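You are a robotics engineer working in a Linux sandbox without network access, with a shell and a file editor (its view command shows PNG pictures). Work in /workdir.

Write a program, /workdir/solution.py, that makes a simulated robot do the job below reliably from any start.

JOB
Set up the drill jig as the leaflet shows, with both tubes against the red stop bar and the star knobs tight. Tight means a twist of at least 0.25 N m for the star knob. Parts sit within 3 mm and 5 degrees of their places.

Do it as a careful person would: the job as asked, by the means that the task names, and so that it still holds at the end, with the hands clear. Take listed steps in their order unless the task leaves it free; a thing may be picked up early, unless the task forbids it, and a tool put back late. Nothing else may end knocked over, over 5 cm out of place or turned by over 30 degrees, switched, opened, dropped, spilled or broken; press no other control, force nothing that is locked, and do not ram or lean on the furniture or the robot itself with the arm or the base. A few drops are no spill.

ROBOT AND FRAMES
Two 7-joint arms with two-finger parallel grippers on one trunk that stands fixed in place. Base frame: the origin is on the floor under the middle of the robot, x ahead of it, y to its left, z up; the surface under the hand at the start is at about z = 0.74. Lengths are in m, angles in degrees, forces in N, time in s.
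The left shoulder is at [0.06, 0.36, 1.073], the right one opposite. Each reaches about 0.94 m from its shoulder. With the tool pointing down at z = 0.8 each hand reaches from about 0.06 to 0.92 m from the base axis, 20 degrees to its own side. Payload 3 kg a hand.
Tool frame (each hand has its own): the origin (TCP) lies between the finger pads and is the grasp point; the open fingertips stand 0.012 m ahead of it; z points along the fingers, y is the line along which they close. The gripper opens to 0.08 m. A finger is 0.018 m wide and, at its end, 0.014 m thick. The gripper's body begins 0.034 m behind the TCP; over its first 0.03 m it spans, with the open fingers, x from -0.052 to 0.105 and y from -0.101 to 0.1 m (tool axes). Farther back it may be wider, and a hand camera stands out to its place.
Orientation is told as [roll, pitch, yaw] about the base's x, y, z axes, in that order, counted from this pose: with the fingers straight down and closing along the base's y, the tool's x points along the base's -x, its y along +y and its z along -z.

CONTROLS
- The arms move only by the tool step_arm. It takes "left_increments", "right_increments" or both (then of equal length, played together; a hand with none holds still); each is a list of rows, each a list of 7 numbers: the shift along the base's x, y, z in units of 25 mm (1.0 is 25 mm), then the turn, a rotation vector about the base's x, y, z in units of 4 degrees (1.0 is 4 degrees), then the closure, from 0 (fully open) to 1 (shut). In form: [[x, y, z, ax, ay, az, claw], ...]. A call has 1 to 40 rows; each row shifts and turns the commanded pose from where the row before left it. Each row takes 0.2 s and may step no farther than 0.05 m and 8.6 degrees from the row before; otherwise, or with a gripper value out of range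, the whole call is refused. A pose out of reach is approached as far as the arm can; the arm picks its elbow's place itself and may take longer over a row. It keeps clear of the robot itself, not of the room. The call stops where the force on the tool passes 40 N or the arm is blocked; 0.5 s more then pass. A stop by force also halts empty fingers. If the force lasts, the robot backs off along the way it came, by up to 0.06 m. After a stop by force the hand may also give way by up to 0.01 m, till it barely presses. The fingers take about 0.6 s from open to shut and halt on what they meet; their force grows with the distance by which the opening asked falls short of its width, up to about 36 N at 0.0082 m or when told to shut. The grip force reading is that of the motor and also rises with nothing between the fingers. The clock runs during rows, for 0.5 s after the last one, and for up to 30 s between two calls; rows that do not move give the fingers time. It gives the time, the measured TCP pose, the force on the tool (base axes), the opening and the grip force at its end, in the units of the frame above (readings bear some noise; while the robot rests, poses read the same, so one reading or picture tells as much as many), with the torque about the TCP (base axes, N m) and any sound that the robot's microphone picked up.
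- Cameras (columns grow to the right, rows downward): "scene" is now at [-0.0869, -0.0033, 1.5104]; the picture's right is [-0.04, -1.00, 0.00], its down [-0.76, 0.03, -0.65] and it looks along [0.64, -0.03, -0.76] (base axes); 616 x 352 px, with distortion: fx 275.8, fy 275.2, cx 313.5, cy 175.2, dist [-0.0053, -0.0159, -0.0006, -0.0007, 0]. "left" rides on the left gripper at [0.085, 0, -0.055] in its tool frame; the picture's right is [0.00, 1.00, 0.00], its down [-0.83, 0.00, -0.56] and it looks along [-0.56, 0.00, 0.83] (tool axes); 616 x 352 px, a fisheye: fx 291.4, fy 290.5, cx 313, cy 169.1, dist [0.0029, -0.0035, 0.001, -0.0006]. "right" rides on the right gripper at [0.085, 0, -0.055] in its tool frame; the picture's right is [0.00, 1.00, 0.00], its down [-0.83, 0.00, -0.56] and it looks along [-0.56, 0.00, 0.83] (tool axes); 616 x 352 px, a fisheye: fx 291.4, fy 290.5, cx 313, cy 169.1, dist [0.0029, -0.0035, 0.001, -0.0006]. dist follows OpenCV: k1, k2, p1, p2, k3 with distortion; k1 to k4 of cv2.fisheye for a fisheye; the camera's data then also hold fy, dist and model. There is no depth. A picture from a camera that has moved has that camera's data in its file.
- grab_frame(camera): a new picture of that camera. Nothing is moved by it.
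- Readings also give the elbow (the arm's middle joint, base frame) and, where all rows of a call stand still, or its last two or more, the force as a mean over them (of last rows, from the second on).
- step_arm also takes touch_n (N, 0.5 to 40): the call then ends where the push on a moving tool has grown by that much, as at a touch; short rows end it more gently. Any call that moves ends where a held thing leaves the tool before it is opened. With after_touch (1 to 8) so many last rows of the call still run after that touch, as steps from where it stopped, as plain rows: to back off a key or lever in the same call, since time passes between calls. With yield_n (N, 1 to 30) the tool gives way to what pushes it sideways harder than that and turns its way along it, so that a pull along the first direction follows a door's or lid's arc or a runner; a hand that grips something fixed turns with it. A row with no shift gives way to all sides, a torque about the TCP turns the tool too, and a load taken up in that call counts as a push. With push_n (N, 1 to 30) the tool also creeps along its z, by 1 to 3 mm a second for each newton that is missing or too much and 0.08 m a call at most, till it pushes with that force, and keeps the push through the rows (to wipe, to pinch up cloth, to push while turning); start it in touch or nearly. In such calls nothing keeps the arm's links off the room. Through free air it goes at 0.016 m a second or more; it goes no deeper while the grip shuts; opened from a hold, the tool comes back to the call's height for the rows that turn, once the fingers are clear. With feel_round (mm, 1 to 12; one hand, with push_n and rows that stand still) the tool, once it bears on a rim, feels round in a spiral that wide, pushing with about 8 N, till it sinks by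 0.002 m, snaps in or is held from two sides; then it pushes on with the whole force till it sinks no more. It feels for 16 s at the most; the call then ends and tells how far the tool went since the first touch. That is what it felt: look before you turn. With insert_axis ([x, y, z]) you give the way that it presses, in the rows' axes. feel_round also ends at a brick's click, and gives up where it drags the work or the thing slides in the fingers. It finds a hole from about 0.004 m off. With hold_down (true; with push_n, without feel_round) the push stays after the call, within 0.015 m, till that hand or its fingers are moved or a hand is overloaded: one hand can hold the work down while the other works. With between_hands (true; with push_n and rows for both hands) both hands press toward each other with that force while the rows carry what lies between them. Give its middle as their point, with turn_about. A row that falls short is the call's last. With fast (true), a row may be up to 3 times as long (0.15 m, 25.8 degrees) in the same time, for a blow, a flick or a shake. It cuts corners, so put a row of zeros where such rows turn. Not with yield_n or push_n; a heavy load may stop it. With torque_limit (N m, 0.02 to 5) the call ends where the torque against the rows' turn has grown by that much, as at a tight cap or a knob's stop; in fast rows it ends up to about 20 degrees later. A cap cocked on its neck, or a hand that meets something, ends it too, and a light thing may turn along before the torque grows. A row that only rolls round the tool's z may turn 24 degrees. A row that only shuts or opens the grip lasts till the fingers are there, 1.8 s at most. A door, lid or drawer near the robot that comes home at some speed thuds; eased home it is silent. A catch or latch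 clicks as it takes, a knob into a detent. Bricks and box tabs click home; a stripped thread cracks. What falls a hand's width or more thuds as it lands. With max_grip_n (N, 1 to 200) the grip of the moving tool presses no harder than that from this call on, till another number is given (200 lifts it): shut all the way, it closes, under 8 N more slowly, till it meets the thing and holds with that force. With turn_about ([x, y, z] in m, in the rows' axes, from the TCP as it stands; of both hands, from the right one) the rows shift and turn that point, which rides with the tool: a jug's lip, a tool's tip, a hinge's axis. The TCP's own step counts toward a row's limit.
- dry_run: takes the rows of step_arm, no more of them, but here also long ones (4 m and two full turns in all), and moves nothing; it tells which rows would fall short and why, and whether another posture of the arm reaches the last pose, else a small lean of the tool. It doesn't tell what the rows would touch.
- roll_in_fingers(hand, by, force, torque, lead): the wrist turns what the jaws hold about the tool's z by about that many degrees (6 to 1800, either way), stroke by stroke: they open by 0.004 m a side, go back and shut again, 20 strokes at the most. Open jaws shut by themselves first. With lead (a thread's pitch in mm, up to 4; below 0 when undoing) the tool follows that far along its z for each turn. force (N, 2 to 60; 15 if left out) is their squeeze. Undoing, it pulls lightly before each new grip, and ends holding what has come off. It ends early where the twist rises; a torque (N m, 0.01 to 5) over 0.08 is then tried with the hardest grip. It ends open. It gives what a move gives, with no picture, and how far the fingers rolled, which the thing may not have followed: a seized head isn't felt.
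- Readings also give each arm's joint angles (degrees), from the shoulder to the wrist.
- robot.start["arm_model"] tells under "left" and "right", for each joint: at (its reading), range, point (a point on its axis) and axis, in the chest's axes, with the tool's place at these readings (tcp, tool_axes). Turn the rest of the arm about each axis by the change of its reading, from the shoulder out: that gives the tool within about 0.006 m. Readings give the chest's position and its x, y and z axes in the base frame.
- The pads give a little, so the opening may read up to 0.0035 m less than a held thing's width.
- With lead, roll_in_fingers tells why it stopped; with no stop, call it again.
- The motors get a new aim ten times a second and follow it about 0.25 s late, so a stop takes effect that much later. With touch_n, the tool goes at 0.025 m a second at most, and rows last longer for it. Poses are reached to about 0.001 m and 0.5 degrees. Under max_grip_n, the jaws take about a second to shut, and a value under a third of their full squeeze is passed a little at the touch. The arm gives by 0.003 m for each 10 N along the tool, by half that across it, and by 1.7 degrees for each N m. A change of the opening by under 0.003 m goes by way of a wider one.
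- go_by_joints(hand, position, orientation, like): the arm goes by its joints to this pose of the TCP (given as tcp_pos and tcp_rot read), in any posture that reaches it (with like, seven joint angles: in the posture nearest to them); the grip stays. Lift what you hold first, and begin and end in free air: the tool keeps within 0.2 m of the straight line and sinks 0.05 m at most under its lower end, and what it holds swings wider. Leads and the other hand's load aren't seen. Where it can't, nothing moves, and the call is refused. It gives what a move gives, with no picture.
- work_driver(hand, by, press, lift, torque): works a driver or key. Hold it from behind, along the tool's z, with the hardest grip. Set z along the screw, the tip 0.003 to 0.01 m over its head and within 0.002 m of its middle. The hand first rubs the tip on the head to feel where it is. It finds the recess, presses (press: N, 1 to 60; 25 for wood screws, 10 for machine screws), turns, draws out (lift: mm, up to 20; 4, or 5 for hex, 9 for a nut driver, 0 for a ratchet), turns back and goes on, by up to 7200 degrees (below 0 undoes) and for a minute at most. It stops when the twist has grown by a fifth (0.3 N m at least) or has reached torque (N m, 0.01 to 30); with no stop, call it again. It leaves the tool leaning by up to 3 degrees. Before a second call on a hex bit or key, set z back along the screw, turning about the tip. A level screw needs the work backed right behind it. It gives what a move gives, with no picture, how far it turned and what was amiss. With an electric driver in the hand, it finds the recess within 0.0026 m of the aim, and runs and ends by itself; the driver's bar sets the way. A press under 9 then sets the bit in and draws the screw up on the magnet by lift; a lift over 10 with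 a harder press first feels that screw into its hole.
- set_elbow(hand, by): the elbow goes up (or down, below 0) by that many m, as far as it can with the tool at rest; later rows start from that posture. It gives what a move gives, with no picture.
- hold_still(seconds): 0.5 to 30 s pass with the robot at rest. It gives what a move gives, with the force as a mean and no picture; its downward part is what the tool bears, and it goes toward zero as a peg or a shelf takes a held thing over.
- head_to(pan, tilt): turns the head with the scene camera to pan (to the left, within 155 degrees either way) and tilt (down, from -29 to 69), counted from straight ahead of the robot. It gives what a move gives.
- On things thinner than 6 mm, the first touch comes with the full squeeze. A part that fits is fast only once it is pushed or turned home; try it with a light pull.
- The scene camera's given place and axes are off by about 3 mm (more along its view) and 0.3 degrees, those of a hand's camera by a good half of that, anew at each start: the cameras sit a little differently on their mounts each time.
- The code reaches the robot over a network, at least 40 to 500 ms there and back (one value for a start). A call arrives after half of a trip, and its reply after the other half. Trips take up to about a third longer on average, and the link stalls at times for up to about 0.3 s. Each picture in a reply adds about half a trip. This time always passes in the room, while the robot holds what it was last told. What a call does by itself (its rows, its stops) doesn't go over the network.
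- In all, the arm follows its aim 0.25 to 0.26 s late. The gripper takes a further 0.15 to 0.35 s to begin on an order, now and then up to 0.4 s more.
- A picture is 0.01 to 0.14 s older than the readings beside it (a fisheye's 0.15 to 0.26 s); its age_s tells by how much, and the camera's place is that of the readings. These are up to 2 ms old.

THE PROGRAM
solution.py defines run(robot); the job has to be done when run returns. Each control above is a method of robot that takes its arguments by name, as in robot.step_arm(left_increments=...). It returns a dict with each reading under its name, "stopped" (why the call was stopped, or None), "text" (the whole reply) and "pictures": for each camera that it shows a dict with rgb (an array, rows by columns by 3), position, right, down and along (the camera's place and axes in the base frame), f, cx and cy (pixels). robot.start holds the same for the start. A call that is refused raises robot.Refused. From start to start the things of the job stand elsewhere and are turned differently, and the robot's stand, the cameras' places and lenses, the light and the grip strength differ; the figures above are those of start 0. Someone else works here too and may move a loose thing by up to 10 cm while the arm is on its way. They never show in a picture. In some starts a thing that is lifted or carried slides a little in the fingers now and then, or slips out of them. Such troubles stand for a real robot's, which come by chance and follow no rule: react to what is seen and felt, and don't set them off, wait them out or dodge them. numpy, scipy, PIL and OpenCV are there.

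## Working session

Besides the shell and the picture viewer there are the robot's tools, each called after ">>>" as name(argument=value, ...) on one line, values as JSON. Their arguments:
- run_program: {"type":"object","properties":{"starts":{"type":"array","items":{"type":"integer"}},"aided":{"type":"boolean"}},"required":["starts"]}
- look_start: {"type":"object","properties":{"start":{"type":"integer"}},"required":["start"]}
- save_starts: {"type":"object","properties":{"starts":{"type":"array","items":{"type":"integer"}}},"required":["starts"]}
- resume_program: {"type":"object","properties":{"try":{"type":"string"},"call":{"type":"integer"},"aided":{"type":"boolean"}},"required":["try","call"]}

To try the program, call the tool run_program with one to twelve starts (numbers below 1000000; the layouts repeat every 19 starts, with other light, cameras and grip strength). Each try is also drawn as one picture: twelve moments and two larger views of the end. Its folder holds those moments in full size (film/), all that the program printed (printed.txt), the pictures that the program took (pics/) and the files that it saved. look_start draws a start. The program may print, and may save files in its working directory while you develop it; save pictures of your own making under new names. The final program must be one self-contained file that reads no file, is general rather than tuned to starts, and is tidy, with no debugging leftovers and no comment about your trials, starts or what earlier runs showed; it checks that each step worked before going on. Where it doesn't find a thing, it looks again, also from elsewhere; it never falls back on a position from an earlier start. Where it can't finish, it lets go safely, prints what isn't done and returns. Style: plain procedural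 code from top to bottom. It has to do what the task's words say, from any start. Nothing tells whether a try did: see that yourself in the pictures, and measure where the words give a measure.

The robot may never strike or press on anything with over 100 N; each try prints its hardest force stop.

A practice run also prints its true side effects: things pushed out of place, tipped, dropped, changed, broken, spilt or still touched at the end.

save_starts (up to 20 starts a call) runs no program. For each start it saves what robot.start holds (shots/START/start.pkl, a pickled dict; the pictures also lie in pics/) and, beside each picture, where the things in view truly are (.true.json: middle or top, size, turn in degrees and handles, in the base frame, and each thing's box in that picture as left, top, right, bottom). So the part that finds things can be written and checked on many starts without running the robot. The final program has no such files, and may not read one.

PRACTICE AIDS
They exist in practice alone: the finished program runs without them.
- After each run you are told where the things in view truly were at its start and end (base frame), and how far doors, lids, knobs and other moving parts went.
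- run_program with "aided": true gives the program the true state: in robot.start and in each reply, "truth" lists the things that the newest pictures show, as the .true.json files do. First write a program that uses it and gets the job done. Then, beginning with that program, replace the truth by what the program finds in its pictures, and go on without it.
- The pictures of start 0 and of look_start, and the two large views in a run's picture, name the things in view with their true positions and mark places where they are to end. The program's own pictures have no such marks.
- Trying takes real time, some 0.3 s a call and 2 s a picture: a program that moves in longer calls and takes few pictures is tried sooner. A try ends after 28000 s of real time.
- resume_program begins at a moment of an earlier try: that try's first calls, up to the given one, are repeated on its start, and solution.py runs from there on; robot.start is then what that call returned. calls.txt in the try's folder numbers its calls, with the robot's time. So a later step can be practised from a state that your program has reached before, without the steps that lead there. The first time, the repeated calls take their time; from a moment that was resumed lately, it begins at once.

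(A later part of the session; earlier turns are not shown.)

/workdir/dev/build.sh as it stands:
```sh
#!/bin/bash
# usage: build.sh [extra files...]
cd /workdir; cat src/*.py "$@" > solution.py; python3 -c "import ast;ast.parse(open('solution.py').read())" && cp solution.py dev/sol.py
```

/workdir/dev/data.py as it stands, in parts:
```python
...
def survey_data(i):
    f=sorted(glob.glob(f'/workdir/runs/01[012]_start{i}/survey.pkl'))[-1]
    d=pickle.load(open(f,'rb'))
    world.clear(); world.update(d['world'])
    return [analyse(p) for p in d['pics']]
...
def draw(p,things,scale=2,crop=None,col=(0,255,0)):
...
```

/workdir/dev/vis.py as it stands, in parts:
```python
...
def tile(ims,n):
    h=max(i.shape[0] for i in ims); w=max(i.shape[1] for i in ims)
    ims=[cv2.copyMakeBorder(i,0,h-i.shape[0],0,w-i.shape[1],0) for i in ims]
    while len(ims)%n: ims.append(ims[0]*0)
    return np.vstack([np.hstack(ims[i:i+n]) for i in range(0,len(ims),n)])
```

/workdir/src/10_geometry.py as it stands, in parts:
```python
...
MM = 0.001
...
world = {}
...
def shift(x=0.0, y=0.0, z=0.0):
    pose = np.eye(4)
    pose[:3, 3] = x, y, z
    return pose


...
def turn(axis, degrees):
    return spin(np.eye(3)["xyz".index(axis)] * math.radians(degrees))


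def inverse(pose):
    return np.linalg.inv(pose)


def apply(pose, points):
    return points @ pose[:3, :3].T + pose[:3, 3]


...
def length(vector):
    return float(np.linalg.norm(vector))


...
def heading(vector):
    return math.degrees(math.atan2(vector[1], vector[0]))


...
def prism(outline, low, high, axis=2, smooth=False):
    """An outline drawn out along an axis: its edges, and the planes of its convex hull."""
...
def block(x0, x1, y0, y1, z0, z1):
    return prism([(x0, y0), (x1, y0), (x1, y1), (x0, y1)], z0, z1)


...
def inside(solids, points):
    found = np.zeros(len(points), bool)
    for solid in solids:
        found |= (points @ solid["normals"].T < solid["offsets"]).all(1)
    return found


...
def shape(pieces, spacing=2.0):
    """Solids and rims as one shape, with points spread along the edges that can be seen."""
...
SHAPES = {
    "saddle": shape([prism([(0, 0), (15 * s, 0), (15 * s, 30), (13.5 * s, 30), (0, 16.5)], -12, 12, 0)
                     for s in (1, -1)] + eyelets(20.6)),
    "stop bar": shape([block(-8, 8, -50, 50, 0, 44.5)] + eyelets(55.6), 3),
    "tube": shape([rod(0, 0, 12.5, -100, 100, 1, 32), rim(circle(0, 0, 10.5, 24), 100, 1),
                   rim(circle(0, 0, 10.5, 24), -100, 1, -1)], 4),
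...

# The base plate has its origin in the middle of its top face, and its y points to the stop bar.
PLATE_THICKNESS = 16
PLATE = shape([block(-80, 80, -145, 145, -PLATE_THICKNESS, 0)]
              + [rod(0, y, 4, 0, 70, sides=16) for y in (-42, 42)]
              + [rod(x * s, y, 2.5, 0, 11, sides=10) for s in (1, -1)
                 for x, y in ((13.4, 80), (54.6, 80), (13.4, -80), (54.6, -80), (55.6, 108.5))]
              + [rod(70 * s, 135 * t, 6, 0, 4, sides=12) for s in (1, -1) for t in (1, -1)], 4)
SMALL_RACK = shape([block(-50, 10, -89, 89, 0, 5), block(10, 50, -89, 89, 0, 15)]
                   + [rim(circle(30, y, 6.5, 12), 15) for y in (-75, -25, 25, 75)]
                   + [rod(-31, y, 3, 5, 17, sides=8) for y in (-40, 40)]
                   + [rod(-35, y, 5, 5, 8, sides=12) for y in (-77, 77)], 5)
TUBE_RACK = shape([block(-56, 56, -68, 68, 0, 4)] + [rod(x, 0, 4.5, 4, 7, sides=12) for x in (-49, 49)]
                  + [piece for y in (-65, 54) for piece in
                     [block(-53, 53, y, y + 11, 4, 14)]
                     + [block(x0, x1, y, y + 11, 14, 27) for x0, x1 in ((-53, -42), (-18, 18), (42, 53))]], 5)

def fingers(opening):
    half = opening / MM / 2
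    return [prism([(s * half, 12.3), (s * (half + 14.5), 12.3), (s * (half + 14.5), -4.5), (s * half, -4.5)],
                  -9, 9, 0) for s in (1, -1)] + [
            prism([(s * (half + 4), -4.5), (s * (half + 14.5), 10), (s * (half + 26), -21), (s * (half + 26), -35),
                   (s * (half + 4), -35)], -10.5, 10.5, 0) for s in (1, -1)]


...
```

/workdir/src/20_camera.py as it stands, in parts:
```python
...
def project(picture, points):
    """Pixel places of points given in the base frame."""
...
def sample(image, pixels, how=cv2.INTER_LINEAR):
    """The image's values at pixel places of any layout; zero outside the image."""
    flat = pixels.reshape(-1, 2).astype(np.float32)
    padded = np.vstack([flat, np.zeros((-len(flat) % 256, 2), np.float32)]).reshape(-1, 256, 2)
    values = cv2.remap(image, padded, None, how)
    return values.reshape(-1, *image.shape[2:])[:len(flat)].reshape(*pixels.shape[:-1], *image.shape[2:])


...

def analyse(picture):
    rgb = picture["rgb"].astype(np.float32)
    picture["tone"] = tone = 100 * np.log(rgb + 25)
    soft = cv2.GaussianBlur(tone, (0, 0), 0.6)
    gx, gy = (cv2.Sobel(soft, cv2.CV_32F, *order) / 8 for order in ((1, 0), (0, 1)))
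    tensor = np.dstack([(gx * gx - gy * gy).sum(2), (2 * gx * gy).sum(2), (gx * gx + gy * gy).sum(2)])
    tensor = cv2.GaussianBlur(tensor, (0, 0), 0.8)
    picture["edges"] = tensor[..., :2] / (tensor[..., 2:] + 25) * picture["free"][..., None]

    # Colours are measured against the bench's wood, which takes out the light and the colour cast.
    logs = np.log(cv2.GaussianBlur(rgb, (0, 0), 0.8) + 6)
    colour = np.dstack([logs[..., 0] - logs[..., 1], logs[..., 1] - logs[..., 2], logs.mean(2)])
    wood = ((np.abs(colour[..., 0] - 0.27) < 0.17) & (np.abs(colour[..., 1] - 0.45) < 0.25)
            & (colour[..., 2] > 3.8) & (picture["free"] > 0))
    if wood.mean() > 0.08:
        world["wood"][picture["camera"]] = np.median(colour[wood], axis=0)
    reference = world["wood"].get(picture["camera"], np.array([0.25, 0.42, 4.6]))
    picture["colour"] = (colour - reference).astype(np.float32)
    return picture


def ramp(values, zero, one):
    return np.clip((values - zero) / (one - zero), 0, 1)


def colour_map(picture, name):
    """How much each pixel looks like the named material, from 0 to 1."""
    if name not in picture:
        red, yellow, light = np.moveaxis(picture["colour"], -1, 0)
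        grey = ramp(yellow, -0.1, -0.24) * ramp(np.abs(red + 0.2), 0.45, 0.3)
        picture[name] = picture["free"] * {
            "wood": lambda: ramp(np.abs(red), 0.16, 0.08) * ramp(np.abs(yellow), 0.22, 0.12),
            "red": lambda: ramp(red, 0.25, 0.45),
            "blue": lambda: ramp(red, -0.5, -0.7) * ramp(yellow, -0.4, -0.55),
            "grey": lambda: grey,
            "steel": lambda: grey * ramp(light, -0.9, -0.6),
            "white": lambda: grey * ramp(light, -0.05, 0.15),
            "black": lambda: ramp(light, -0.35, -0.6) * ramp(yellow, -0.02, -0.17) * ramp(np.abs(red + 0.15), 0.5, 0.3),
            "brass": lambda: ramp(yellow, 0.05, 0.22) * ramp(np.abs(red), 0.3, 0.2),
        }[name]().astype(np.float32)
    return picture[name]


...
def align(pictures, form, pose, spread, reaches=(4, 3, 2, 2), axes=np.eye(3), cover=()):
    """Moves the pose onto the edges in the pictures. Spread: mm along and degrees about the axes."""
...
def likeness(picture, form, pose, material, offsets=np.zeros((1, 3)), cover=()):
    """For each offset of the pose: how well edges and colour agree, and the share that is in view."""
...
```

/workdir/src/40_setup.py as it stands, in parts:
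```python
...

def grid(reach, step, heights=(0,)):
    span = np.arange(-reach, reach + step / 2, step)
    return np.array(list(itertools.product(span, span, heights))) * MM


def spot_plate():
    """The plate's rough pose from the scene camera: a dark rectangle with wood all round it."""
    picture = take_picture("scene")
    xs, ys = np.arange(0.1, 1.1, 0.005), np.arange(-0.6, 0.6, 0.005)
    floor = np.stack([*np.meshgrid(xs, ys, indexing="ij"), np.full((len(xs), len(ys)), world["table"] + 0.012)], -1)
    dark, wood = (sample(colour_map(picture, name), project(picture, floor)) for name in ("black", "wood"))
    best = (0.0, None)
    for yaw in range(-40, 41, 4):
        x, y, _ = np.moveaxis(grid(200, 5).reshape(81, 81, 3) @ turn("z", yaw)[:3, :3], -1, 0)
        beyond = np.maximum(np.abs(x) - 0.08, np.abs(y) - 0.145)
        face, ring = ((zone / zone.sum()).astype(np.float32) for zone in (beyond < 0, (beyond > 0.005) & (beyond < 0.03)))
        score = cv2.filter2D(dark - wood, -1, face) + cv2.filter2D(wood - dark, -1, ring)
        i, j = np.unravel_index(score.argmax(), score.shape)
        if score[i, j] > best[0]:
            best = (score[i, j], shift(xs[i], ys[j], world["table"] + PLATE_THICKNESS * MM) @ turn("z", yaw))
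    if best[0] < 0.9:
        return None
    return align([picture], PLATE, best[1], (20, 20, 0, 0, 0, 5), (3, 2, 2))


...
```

View /workdir/my/a.png

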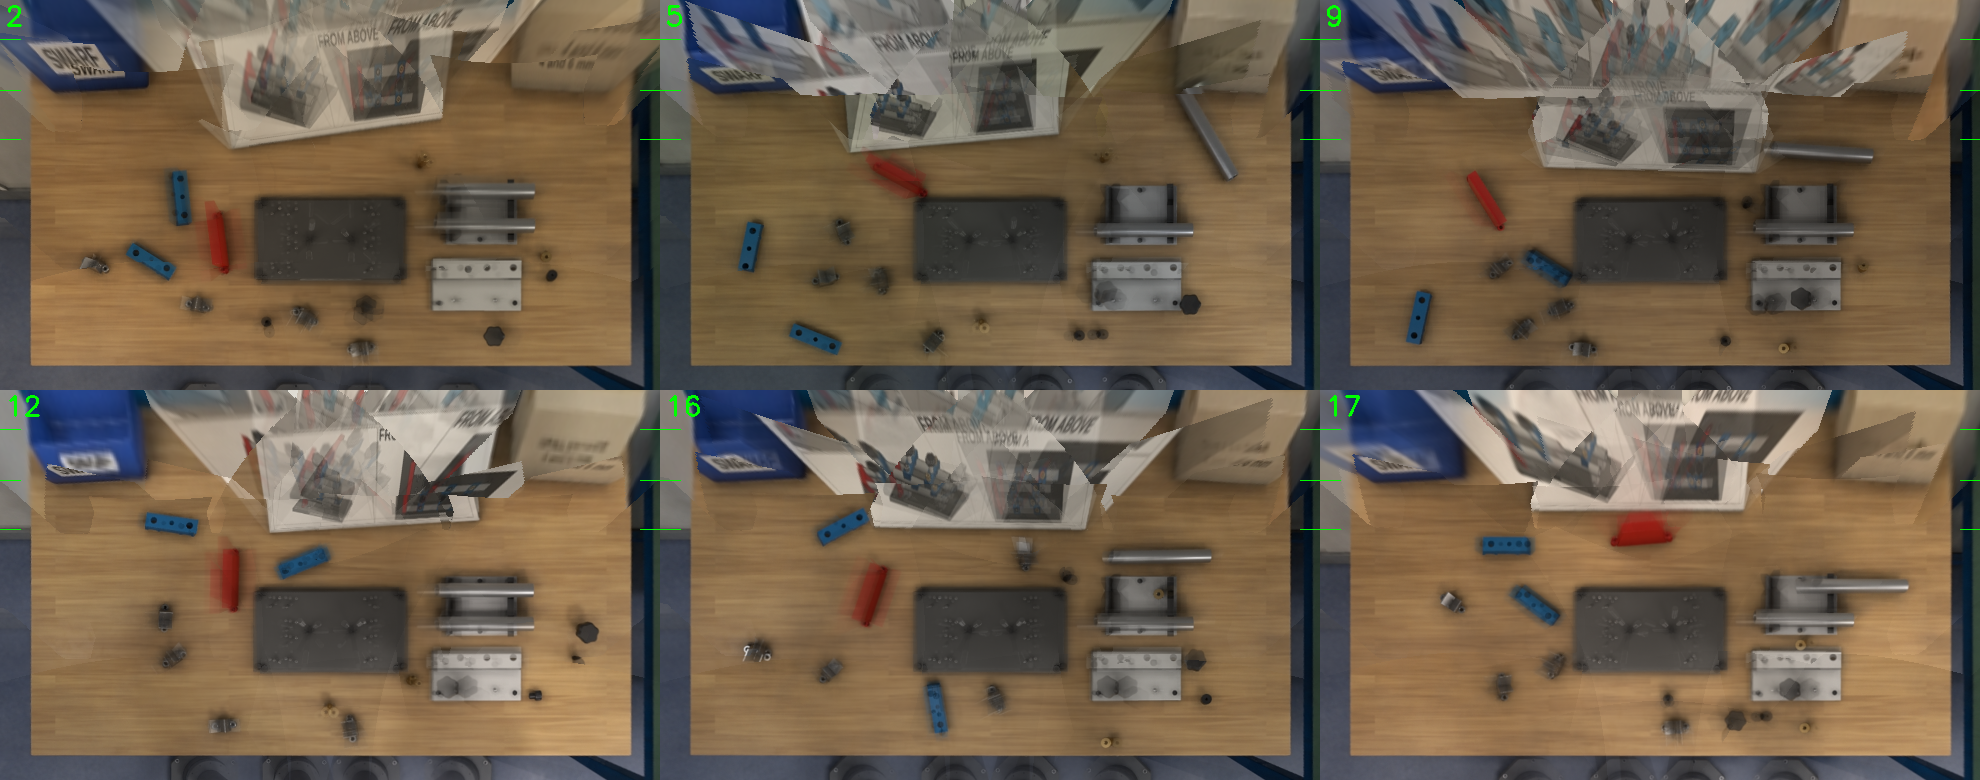

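```bash
cd /workdir && python3 - <<'E'
s=open('src/20_camera.py').read()
old=s[s.index('def analyse(picture):'):s.index('    # Colours are measured')]
new='''def edge_map(tone):
    """Edges as vectors of twice their normal's angle, of a length from 0 to 1."""
    soft = cv2.GaussianBlur(tone, (0, 0), 0.6)
    gx, gy = (cv2.Sobel(soft, cv2.CV_32F, *order) / 8 for order in ((1, 0), (0, 1)))
    tensor = np.dstack([(gx * gx - gy * gy).sum(2), (2 * gx * gy).sum(2), (gx * gx + gy * gy).sum(2)])
    tensor = cv2.GaussianBlur(tensor, (0, 0), 0.8)
    return tensor[..., :2] / (tensor[..., 2:] + 25)


def analyse(picture):
    rgb = picture["rgb"].astype(np.float32)
    picture["tone"] = 100 * np.log(rgb + 25)
    picture["edges"] = edge_map(picture["tone"]) * picture["free"][..., None]

'''
s=s.replace(old,new)
s=s.replace('"brass": lambda: ramp(yellow, 0.05, 0.22) * ramp(np.abs(red), 0.3, 0.2),','"brass": lambda: ramp(yellow - 0.8 * red.clip(0), 0.04, 0.09) * ramp(np.abs(red), 0.3, 0.2),')
s=s.replace('''            "steel": lambda: grey * ramp(light, -0.9, -0.6),''','''            "steel": lambda: grey * ramp(light, -0.95, -0.6),''')
s=s.replace('''"black": lambda: ramp(light, -0.35, -0.6) * ramp(yellow, -0.02, -0.17)''','''"black": lambda: ramp(light, -0.35, -0.6) * ramp(yellow, -0.02, -0.17)''')
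open('src/20_camera.py','w').write(s)

s=open('src/10_geometry.py').read()
s=s.replace('''# The base plate has its origin''','''

def resting(form, attitude):
    """The pose in which the shape, so turned, lies on the plane z = 0 with its middle over the origin."""
    x, y, _ = apply(attitude, form["middle"])
    return shift(-x, -y, -apply(attitude, form["corners"])[:, 2].min()) @ attitude


MATERIALS = {"stop bar": "red", "strap": "blue", "tube": "steel", "star knob": "black", "saddle": "grey",
             "brass bush": "brass", "black bush": "black"}
COUNTS = {"stop bar": 1, "strap": 2, "tube": 2, "star knob": 2, "saddle": 4, "brass bush": 2, "black bush": 2}

# The ways in which a part can lie, as turns about its y axis, each with the turn about the vertical
# after which it looks the same again. The first is the way it sits in the jig.
LIES = {kind: [(resting(SHAPES[kind], turn("y", tip)), repeat) for tip, repeat in ways] for kind, ways in {
    "saddle": ((0, 180), (90, 360), (180, 180)),
    "stop bar": ((0, 180), (90, 360), (180, 180)),
    "tube": ((0, 180),),
    "strap": ((0, 180), (90, 360), (180, 180)),
    "black bush": ((0, 1), (90, 360), (180, 1)),
    "brass bush": ((0, 1), (90, 360), (180, 1)),
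    "star knob": ((0, 60), (75, 360), (180, 60))}.items()}

# The base plate has its origin''').replace('}\n\n\n\ndef resting','}\n\n\ndef resting')
s=s.replace('''

def fingers(opening):''','''LEAFLET = shape([prism([(0, 0), (0, 3), (262, 143), (0, 180)], -210, 210, 1)], 10)
LEAFLET_FOOT = shape([block(0, 16, -210, 210, 0, 1)], 10)


def fingers(opening):''')
open('src/10_geometry.py','w').write(s)
E
cat > src/35_find.py <<'E'
# ---------------------------------------------------------------------------- finding things

CELL = 2 * MM


def grid(reach, step, heights=(0,)):
    span = np.arange(-reach, reach + step / 2, step)
    return np.array(list(itertools.product(span, span, heights))) * MM


def footprint(solids, pose, corner, size, raised=False):
    """The solids seen from above, on cells from the corner on: where they are, or how high they reach."""
    cells = np.zeros(size, np.float32)
    for points in sorted((apply(pose, solid["corners"]) for solid in solids), key=lambda points: points[:, 2].max()):
        outline = np.round((points[:, :2] - corner) / CELL * 8).astype(np.int32)[:, ::-1]
        cv2.fillConvexPoly(cells, cv2.convexHull(outline.copy()), float(points[:, 2].max()) if raised else 1.0, shift=3)
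    return cells


def top_view(pictures, material, height, area):
    """Colour and edges of all pictures, merged on a level plane over an area (two corners)."""
    xs, ys = (np.arange(low, high, CELL, dtype=np.float32) for low, high in zip(*area))
    total, weights = np.zeros((len(xs), len(ys), 3), np.float32), np.full((len(xs), len(ys), 1), 0.01, np.float32)
    for picture in pictures:
        eye = picture["pose"][:3, 3]
        span = 1.5 * (eye[2] - height)
        rows, columns = (slice(*np.searchsorted(v, (c - span, c + span))) for v, c in zip((xs, ys), eye))
        plane = np.stack(np.broadcast_arrays(xs[rows, None], ys[columns], height), -1)
        if min(plane.shape) < 3:
            continue
        pixels = project(picture, plane)
        weight = (sample(picture["free"], pixels) > 0.99) * ((eye[2] - height) / np.sum((plane - eye) ** 2, -1)) ** 4
        weight = cv2.erode(weight.astype(np.float32), np.ones((3, 3)))[..., None]
        total[rows, columns] += weight * np.dstack([sample(colour_map(picture, material), pixels),
                                                    edge_map(sample(picture["tone"], pixels))])
        weights[rows, columns] += weight
    return total / weights


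def spot(pictures, form, material, heights, yaws, area, count=1):
    """Rough poses of a shape from its outline seen from above: the best few, as (score, x, y, height, yaw)."""
    half = math.ceil(form["radius"] / CELL) + 6
    found = []
    for height in heights:
        view = top_view(pictures, material, height, area)
        for yaw in yaws:
            pose = turn("z", yaw) @ shift(*-form["middle"])
            face = footprint(form["solids"], pose, -half * CELL, (2 * half + 1,) * 2)
            ring = cv2.dilate(face, np.ones((9, 9))) - cv2.dilate(face, np.ones((3, 3)))
            edges = edge_map(20 * face[..., None].repeat(3, 2))
            kernel = np.dstack([face / face.sum() - 0.7 * ring / ring.sum(), 1.5 * edges / np.hypot(*edges.T).sum()])
            score = sum(cv2.filter2D(view[..., i], -1, kernel[..., i], borderType=cv2.BORDER_CONSTANT) for i in range(3))
            for i, j in np.argwhere((score > 0.3) & (score >= cv2.dilate(score, np.ones((7, 7))))):
                found.append((float(score[i, j]), area[0][0] + i * CELL, area[0][1] + j * CELL, height, yaw))
    best = []
    for item in sorted(found, reverse=True):
        near = [other for other in best if math.dist(item[1:3], other[1:3]) < max(0.014, 0.25 * form["radius"])]
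        if not near and len(best) < count:
            best.append(item)
    return best


def best_views(pictures, place, count=3):
    """The pictures that show the place largest and free of the hand, and a weight for each."""
    around = place + np.array([(0, 0, 0), (1, 0, 0), (-1, 0, 0), (0, 1, 0), (0, -1, 0)]) * 0.015
    weights = []
    for picture in pictures:
        away = picture["pose"][:3, 3] - place
        weights.append(sample(picture["free"], project(picture, around)).mean() ** 2 * away[2] / length(away) ** 3)
    chosen = [i for i in np.argsort(weights)[::-1][:count] if weights[i] > 0.15 * max(weights)]
    return [pictures[i] for i in chosen], np.array([weights[i] for i in chosen])


def agreement(views, form, pose, material, offsets=np.zeros((1, 3)), cover=()):
    """How well the shape, at each offset from the pose, agrees with the weighted pictures: up to about 1."""
    total, weights = np.zeros(len(offsets)), 1e-6
    for picture, weight in zip(*views):
        edge, colour, share = likeness(picture, form, pose, material, offsets, cover)
        total += weight * share * (0.7 * edge + 0.45 * colour)
        weights += weight * np.maximum(share, 0.4)
    return total / weights


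def bench_area():
    middle = world["plate"][:2, 3]
    return middle - (0.28, 0.62), middle + (0.32, 0.62)


def find_fixture(pictures, form, material, height, area, outline=None):
    """The pose of something that stands on the bench roughly square to the robot, or None."""
    outline = outline or form
    found = []
    for _, x, y, _, yaw in spot(pictures, outline, material, [world["table"] + height], range(-16, 17, 2), area, 3):
        pose = shift(x, y, world["table"] - form["corners"][:, 2].min()) @ turn("z", yaw) @ shift(*-outline["middle"][:2])
        views = best_views(pictures, pose[:3, 3], 4)
        pose = align(views[0], form, pose, (10, 10, 0, 0, 0, 3), (4, 3, 2, 2))
        found.append((agreement(views, form, pose, material)[0], pose))
    score, pose = max(found, key=lambda item: item[0], default=(0, None))
    print("fixture", [round(f[0], 2) for f in found])
    return pose if score > 0.3 else None


def floor_heights(place):
    """The heights of the level faces at or close to the place, on which something can stand."""
    heights = {world["table"]}
    for form, pose in world["fixtures"].values():
        local = apply(inverse(pose), np.r_[place[:2], 0])[:2]
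        for solid in form["solids"]:
            low, high = solid["corners"].min(0), solid["corners"].max(0)
            if form is not LEAFLET and min(high[:2] - low[:2]) > 0.03 and all((local > low[:2]) & (local < high[:2])):
                heights.add(pose[2, 3] + high[2])
    return sorted(heights)[-2:]


def fit_part(pictures, kind, x, y, cover=()):
    """The best pose of a part near a spot, in whichever way it may lie, with its score."""
    form, material, offsets = SHAPES[kind], MATERIALS[kind], grid(8, 2)
    views = best_views(pictures, np.array([x, y, world["table"] + 0.015]))
    found = []
    for lie, (rest, repeat) in enumerate(LIES[kind]):
        guesses = []
        for floor, yaw in itertools.product(floor_heights((x, y)), range(0, repeat, 10 if form["radius"] > 0.04 else 20)):
            pose = shift(x, y, floor) @ turn("z", yaw) @ rest
            scores = agreement((views[0][:2], views[1][:2]), form, pose, material, offsets, cover)
            guesses.append((scores.max(), shift(*offsets[scores.argmax()]) @ pose))
        for _, pose in sorted(guesses, key=lambda guess: -guess[0])[:2]:
            pose = align(views[0], form, pose, (4, 4, 0, 0, 0, 10), (3, 2, 2), cover=cover)
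            found.append((agreement(views, form, pose, material, cover=cover)[0] - 0.03 * bool(lie), pose))
    return max(found, key=lambda item: item[0])


def fit_tube(pictures, x, y, z, yaw):
    """The best pose of a tube near a rough one, level or with one end raised, with its score."""
    form = SHAPES["tube"]
    views = best_views(pictures, np.array([x, y, z]), 5)
    found = []
    for slope in (0, -10, 10):
        pose = shift(x, y, z) @ turn("z", yaw) @ turn("x", slope)
        offsets = np.array(list(itertools.product(range(-6, 7, 2), range(-16, 17, 2), range(-8, 9, 4)))) * MM
        offsets = offsets @ pose[:3, :3].T
        pose = shift(*offsets[agreement(views, form, pose, "steel", offsets).argmax()]) @ pose
        pose = align(views[0], form, pose, (5, 10, 8, 6, 0, 4), (5, 4, 3, 2, 2), pose[:3, :3])
        found.append((agreement(views, form, pose, "steel")[0], pose))
    return max(found, key=lambda item: item[0])


def overlap(kind, pose, other_kind, other_pose):
    """Whether two parts would take up the same room."""
    for (a, pose_a), (b, pose_b) in itertools.permutations(((kind, pose), (other_kind, other_pose))):
        core = SHAPES[a]["middle"] + 0.7 * (SHAPES[a]["points"] - SHAPES[a]["middle"])
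        if inside(SHAPES[b]["solids"], apply(inverse(pose_b) @ pose_a, core)).mean() > 0.04:
            return True
    return False


def find_parts(pictures, kind, count, area, others):
    """Up to so many parts of a kind in the area, apart from the other things, as (score, pose)."""
    form, table = SHAPES[kind], world["table"]
    rest, repeat = LIES[kind][0]
    if kind == "tube":
        spots = spot(pictures, form, "steel", table + np.array([0.013, 0.028]), range(0, 180, 4), area, count + 4)
    else:
        height = table + 0.7 * form["corners"][:, 2].max()
        spots = spot(pictures, form, MATERIALS[kind], [height], range(0, repeat, 15), area, 60)
    found = []
    for _, x, y, z, yaw in spots:
        taken = any(overlap(kind, shift(x, y, table) @ turn("z", yaw) @ rest, other["kind"], other["pose"]) for other in others)
        if len(found) < count + 4 and not taken and not behind_leaflet((x, y)):
            found.append(fit_tube(pictures, x, y, z, yaw) if kind == "tube" else fit_part(pictures, kind, x, y))
    world["debug"] = sorted([round(f[0], 2) for f in found])[::-1], [round(s[0], 2) for s in spots[:count + 3]]
    chosen = []
    for score, pose in sorted(found, key=lambda item: -item[0]):
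        rivals = [(other["kind"], other["pose"]) for other in others] + [(kind, pose) for _, pose in chosen]
        if score > 0.35 and len(chosen) < count and not any(overlap(kind, pose, *rival) for rival in rivals):
            chosen.append((score, pose))
    return chosen


def behind_leaflet(place):
    if "leaflet" not in world["fixtures"]:
        return False
    x, y, _ = apply(inverse(world["fixtures"]["leaflet"][1]), np.r_[place[:2], 0])
    return x > 0 and abs(y) < 0.21 + x


E
python3 - <<'E'
s=open('/workdir/src/40_setup.py').read()
i=s.index('def grid'); j=s.index('def spot_plate')
open('/workdir/src/40_setup.py','w').write(s[:i]+s[j:])
E
dev/build.sh dev/exp_survey.py; cd dev; cat > t12.py <<'E'
from data import *
import time
ims=[]
for i in range(19):
    pics=survey_data(i); world['fixtures']={}
    t=time.time(); P=world['plate']
    sc=pics[0]
    tab=world['table']
    pl=find_fixture([sc],PLATE,'black',0.016,((0.1,-0.6),(1.1,0.6)))
    lf=find_fixture([sc],LEAFLET,'white',0.0,bench_area(),LEAFLET_FOOT)
    lf2=find_fixture(pics,LEAFLET,'white',0.0,bench_area(),LEAFLET_FOOT)
    sr=find_fixture(pics[1:],SMALL_RACK,'steel',0.008,bench_area())
    tr=find_fixture(pics[1:],TUBE_RACK,'grey',0.004,bench_area())
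    f=lambda p:None if p is None else np.round(np.r_[(p[:2,3]-P[:2,3])*1000,heading(p[:3,0])],1).tolist()
    print(i,f(pl),f(lf),f(lf2),f(sr),f(tr),round(time.time()-t,1))
    if i<6 and lf is not None: ims.append(draw(sc,[(LEAFLET,lf)],3,(lf[:3,3]+[0.05,0,0.1],80)))
cv2.imwrite('/workdir/my/a.png',vis.tile(ims,3))
E
python3 t12.py | paste - - - - - - | sed 's/fixture//g'
```

```text
 [np.float64(0.52), np.float64(0.31), np.float64(0.29)]	 [np.float64(0.77), np.float64(0.21), np.float64(0.19)]	 [np.float64(0.84), np.float64(0.29), np.float64(0.35)]	 [np.float64(0.84), np.float64(0.29), np.float64(0.29)]	 [np.float64(0.33), np.float64(0.53), np.float64(0.36)]	0 [3.8, 3.7, -0.1] [203.1, -8.1, 3.9] [188.8, -11.7, 1.6] [-90.4, -290.0, -0.1] [49.1, -300.1, -0.8] 3.9
 [np.float64(0.5), np.float64(0.34), np.float64(0.31)]	 [np.float64(0.89), np.float64(0.22), np.float64(0.16)]	 [np.float64(0.71), np.float64(0.55), np.float64(0.3)]	 [np.float64(0.83), np.float64(0.48), np.float64(0.41)]	 [np.float64(0.34), np.float64(0.35), np.float64(0.28)]	1 [-8.1, -0.4, 0.2] [216.6, -82.7, -1.8] [225.4, -78.8, -2.6] [-90.4, -290.4, -0.1] [-85.0, -314.1, 0.7] 3.5
 [np.float64(0.49), np.float64(0.34), np.float64(0.37)]	 [np.float64(0.16), np.float64(0.14), np.float64(0.19)]	 [np.float64(0.65), np.float64(0.69), np.float64(0.52)]	 [np.float64(0.86), np.float64(0.38), np.float64(0.34)]	 [np.float64(0.36), np.float64(0.35), np.float64(0.4)]	2 [-3.0, 3.2, -0.0] None [224.4, -85.2, 7.9] [-90.3, -290.5, 0.0] [49.4, -300.8, -0.1] 3.4
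 [np.float64(0.52), np.float64(0.32), np.float64(0.31)]	 [np.float64(0.9), np.float64(0.46), np.float64(0.28)]	 [np.float64(0.67), np.float64(0.47), np.float64(0.18)]	 [np.float64(0.87), np.float64(0.35), np.float64(0.33)]	 [np.float64(0.36), np.float64(0.35), np.float64(0.49)]	3 [2.9, 1.6, -0.1] [221.4, 62.0, -5.9] [218.3, 61.0, -6.4] [-89.9, -290.4, 0.1] [50.1, -300.3, -0.2] 3.5
 [np.float64(0.5), np.float64(0.32), np.float64(0.29)]	 [np.float64(0.78), np.float64(0.46), np.float64(0.23)]	 [np.float64(0.77), np.float64(0.63), np.float64(0.44)]	 [np.float64(0.8), np.float64(0.28), np.float64(0.42)]	 [np.float64(0.55), np.float64(0.37), np.float64(0.34)]	4 [9.1, -1.6, 0.0] [165.7, -1.2, -1.8] [153.0, 5.7, -1.6] [-89.9, -290.2, 0.2] [50.6, -300.2, 0.1] 3.5
 [np.float64(0.54), np.float64(0.34), np.float64(0.3)]	 [np.float64(0.83), np.float64(0.13), np.float64(0.16)]	 [np.float64(0.85), np.float64(0.59), np.float64(0.34)]	 [np.float64(0.82), np.float64(0.46), np.float64(0.28)]	 [np.float64(0.59), np.float64(0.35), np.float64(0.36)]	5 [1.2, 4.9, -0.0] [198.9, 75.7, 5.9] [194.1, 71.9, 5.0] [-90.0, -290.9, 0.1] [50.0, -300.6, 0.4] 3.5
 [np.float64(0.48), np.float64(0.34), np.float64(0.33)]	 [np.float64(0.89), np.float64(0.33), np.float64(0.18)]	 [np.float64(0.75), np.float64(0.05), np.float64(0.46)]	 [np.float64(0.86), np.float64(0.43), np.float64(0.45)]	 [np.float64(0.38), np.float64(0.35), np.float64(0.42)]	6 [5.6, -0.2, 0.1] [160.4, -107.5, 6.4] [151.5, -106.7, 6.0] [-90.9, -290.8, 0.0] [219.0, -242.3, 5.6] 3.7
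 [np.float64(0.55), np.float64(0.34), np.float64(0.3)]	 [np.float64(0.84), np.float64(0.29), np.float64(0.2)]	 [np.float64(0.73), np.float64(0.65), np.float64(0.29)]	 [np.float64(0.81), np.float64(0.4), np.float64(0.45)]	 [np.float64(0.34), np.float64(0.35), np.float64(0.51)]	7 [5.6, 1.3, 0.2] [227.3, 28.4, 5.2] [220.1, 29.0, 4.3] [-89.3, -290.8, 0.2] [50.6, -301.0, 0.5] 3.6
 [np.float64(0.5), np.float64(0.32), np.float64(0.31)]	 [np.float64(0.94), np.float64(0.36), np.float64(0.51)]	 [np.float64(0.69), np.float64(0.34), np.float64(0.49)]	 [np.float64(0.74), np.float64(0.49), np.float64(0.31)]	 [np.float64(0.55), np.float64(0.33), np.float64(0.36)]	8 [5.4, 3.5, 0.4] [227.1, 12.3, 6.7] [221.8, 3.1, 6.0] [-90.3, -290.9, 0.1] [48.5, -300.6, -0.8] 3.6
 [np.float64(0.51), np.float64(0.34), np.float64(0.31)]	 [np.float64(0.9), np.float64(0.27), np.float64(0.22)]	 [np.float64(0.8), np.float64(0.37), np.float64(0.6)]	 [np.float64(0.74), np.float64(0.3), np.float64(0.25)]	 [np.float64(0.59), np.float64(0.33), np.float64(0.33)]	9 [0.6, 3.7, -0.1] [144.7, 2.9, -1.0] [141.9, 1.4, -1.4] [-89.6, -290.2, 0.2] [50.3, -300.4, 0.6] 3.6
 [np.float64(0.5), np.float64(0.32), np.float64(0.31)]	 [np.float64(0.81), np.float64(0.19), np.float64(0.3)]	 [np.float64(0.67), np.float64(0.43), np.float64(0.48)]	 [np.float64(0.87), np.float64(0.39), np.float64(0.46)]	 [np.float64(0.36), np.float64(0.37), np.float64(0.46)]	10 [4.7, 4.8, 0.3] [224.3, -77.6, -2.0] [214.4, -76.5, -4.3] [-89.9, -290.5, 0.1] [49.7, -300.7, 0.2] 3.7
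 [np.float64(0.5), np.float64(0.31), np.float64(0.33)]	 [np.float64(0.89), np.float64(0.56), np.float64(0.13)]	 [np.float64(0.69), np.float64(0.36), np.float64(0.3)]	 [np.float64(0.79), np.float64(0.39), np.float64(0.5)]	 [np.float64(0.55), np.float64(0.36), np.float64(0.3)]	11 [-7.2, -0.0, 0.0] [213.2, -59.0, -3.3] [223.8, -55.2, -4.2] [-89.8, -290.2, 0.1] [49.3, -300.5, 0.2] 3.6
 [np.float64(0.53), np.float64(0.31), np.float64(0.32)]	 [np.float64(0.87), np.float64(0.36), np.float64(0.43)]	 [np.float64(0.57), np.float64(0.47), np.float64(0.38)]	 [np.float64(0.84), np.float64(0.35), np.float64(0.48)]	 [np.float64(0.37), np.float64(0.35), np.float64(0.45)]	12 [-1.1, 4.2, 0.3] [210.3, -83.5, 4.0] [207.3, -87.7, 3.6] [-90.1, -291.0, 0.1] [49.9, -300.7, 0.2] 3.6
 [np.float64(0.53), np.float64(0.34), np.float64(0.3)]	 [np.float64(0.91), np.float64(0.27), np.float64(0.23)]	 [np.float64(0.69), np.float64(0.69), np.float64(0.35)]	 [np.float64(0.84), np.float64(0.32), np.float64(0.3)]	 [np.float64(0.35), np.float64(0.35), np.float64(0.41)]	13 [-4.5, 4.4, 0.2] [219.9, 33.6, -5.5] [218.2, -32.3, -6.4] [-90.1, -290.3, -0.2] [262.2, -122.6, -7.5] 3.5
 [np.float64(0.48), np.float64(0.34), np.float64(0.3)]	 [np.float64(0.83), np.float64(0.15), np.float64(0.22)]	 [np.float64(0.69), np.float64(0.54), np.float64(0.37)]	 [np.float64(0.8), np.float64(0.39), np.float64(0.43)]	 [np.float64(0.56), np.float64(0.35), np.float64(0.32)]	14 [4.2, -5.9, 0.0] [228.6, 42.1, 2.5] [223.8, 49.2, 1.1] [-90.5, -290.1, -0.0] [49.3, -300.2, -0.1] 3.5
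 [np.float64(0.53), np.float64(0.33), np.float64(0.3)]	 [np.float64(0.87), np.float64(0.19), np.float64(0.1)]	 [np.float64(0.81), np.float64(0.5), np.float64(0.34)]	 [np.float64(0.83), np.float64(0.32), np.float64(0.29)]	 [np.float64(0.56), np.float64(0.36), np.float64(0.33)]	15 [-4.3, 4.9, -0.2] [201.0, 10.1, 1.8] [204.4, 8.5, 1.5] [-90.5, -290.6, 0.0] [49.5, -300.3, -0.3] 3.5
 [np.float64(0.53), np.float64(0.31), np.float64(0.3)]	 [np.float64(0.89), np.float64(0.23), np.float64(0.2)]	 [np.float64(0.83), np.float64(0.42), np.float64(0.27)]	 [np.float64(0.83), np.float64(0.47), np.float64(0.31)]	 [np.float64(0.34), np.float64(0.56), np.float64(0.35)]	16 [-1.8, -0.1, -0.2] [203.4, 21.0, -0.2] [203.8, 23.1, -0.7] [-90.5, -290.5, 0.1] [49.3, -300.4, 0.0] 3.6
 [np.float64(0.48), np.float64(0.34), np.float64(0.31)]	 [np.float64(0.83), np.float64(0.21), np.float64(0.09)]	 [np.float64(0.69), np.float64(0.5), np.float64(0.57)]	 [np.float64(0.81), np.float64(0.36), np.float64(0.32)]	 [np.float64(0.34), np.float64(0.35), np.float64(0.48)]	17 [-5.7, -0.1, -0.0] [235.1, 22.0, 0.8] [240.6, 24.3, -0.2] [-90.1, -290.2, 0.1] [49.1, -300.5, -0.1] 3.8
 [np.float64(0.54), np.float64(0.33), np.float64(0.29)]	 [np.float64(0.86), np.float64(0.18), np.float64(0.08)]	 [np.float64(0.66), np.float64(0.62), np.float64(0.37)]	 [np.float64(0.79), np.float64(0.33), np.float64(0.43)]	 [np.float64(0.38), np.float64(0.32), np.float64(0.38)]	18 [8.2, -2.9, 0.1] [238.0, -96.4, 5.0] [226.3, -93.0, 4.1] [-90.5, -290.3, -0.0] [268.5, 56.3, 5.3] 3.6
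```

View /workdir/my/a.png

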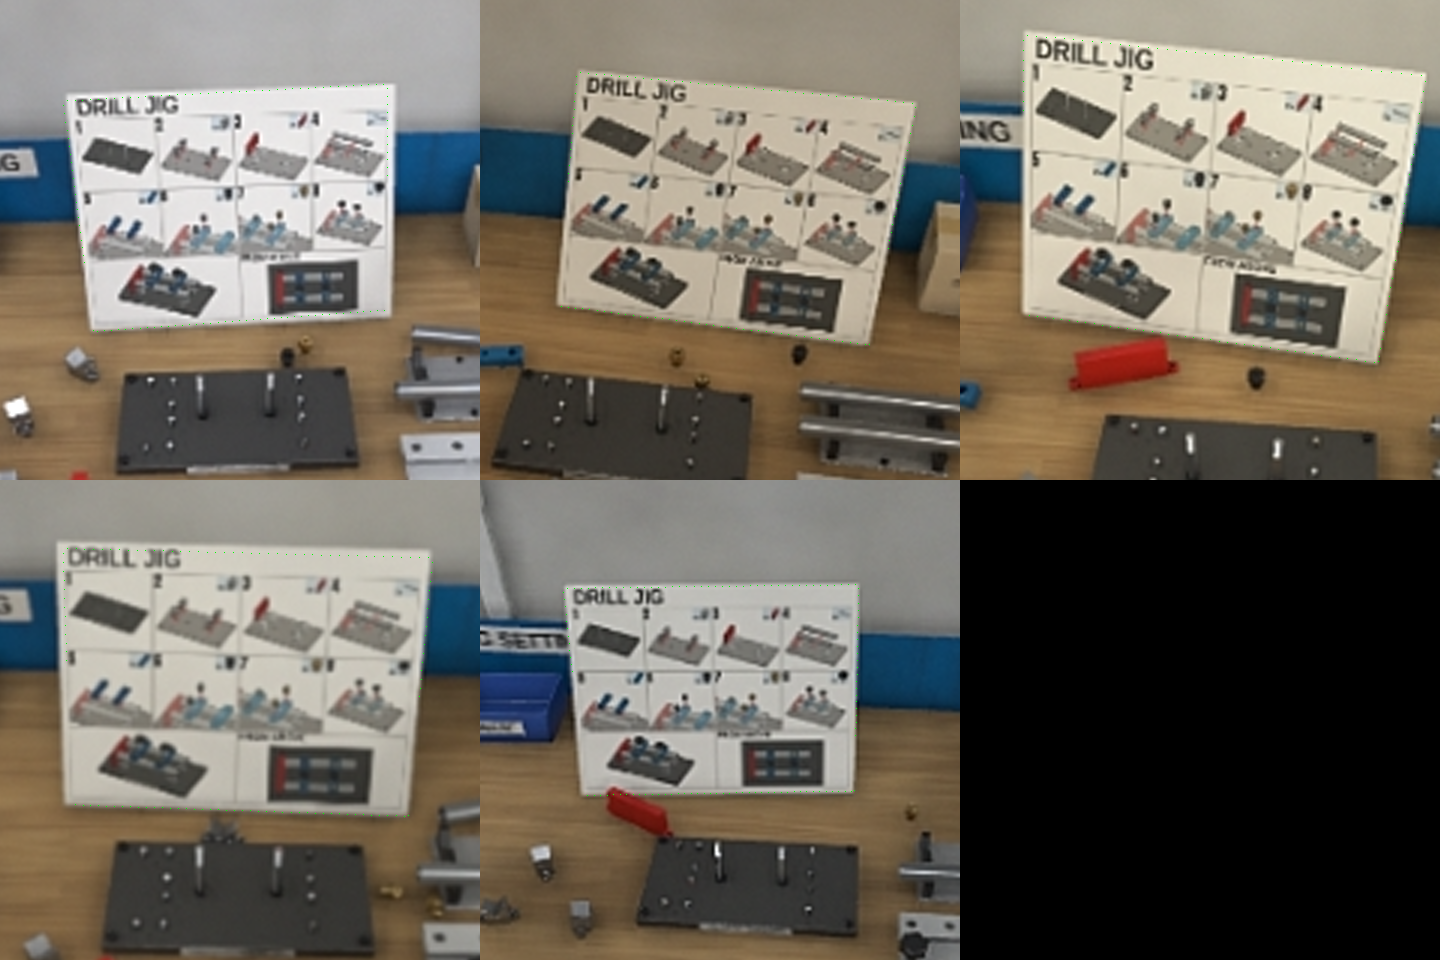

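```bash
cd /workdir/dev && cat > t13.py <<'E'
from data import *
ims=[]
for i in (8,11,4):
    pics=survey_data(i); P=world['plate']
    pose=shift(P[0,3]+0.05,P[1,3]-0.3,world['table'])
    V,_=best_views(pics,pose[:3,3],3)
    for p in V[:2]:
        ims.append(draw(p,[],4,(pose[:3,3]+[0,0,0.01],82))); 
    ims.append(draw(V[0],[(TUBE_RACK,pose)],4,(pose[:3,3]+[0,0,0.01],82)))
cv2.imwrite('/workdir/my/a.png',vis.tile(ims[:6],3))
E
python3 t13.py
```

```text
(no output)
```

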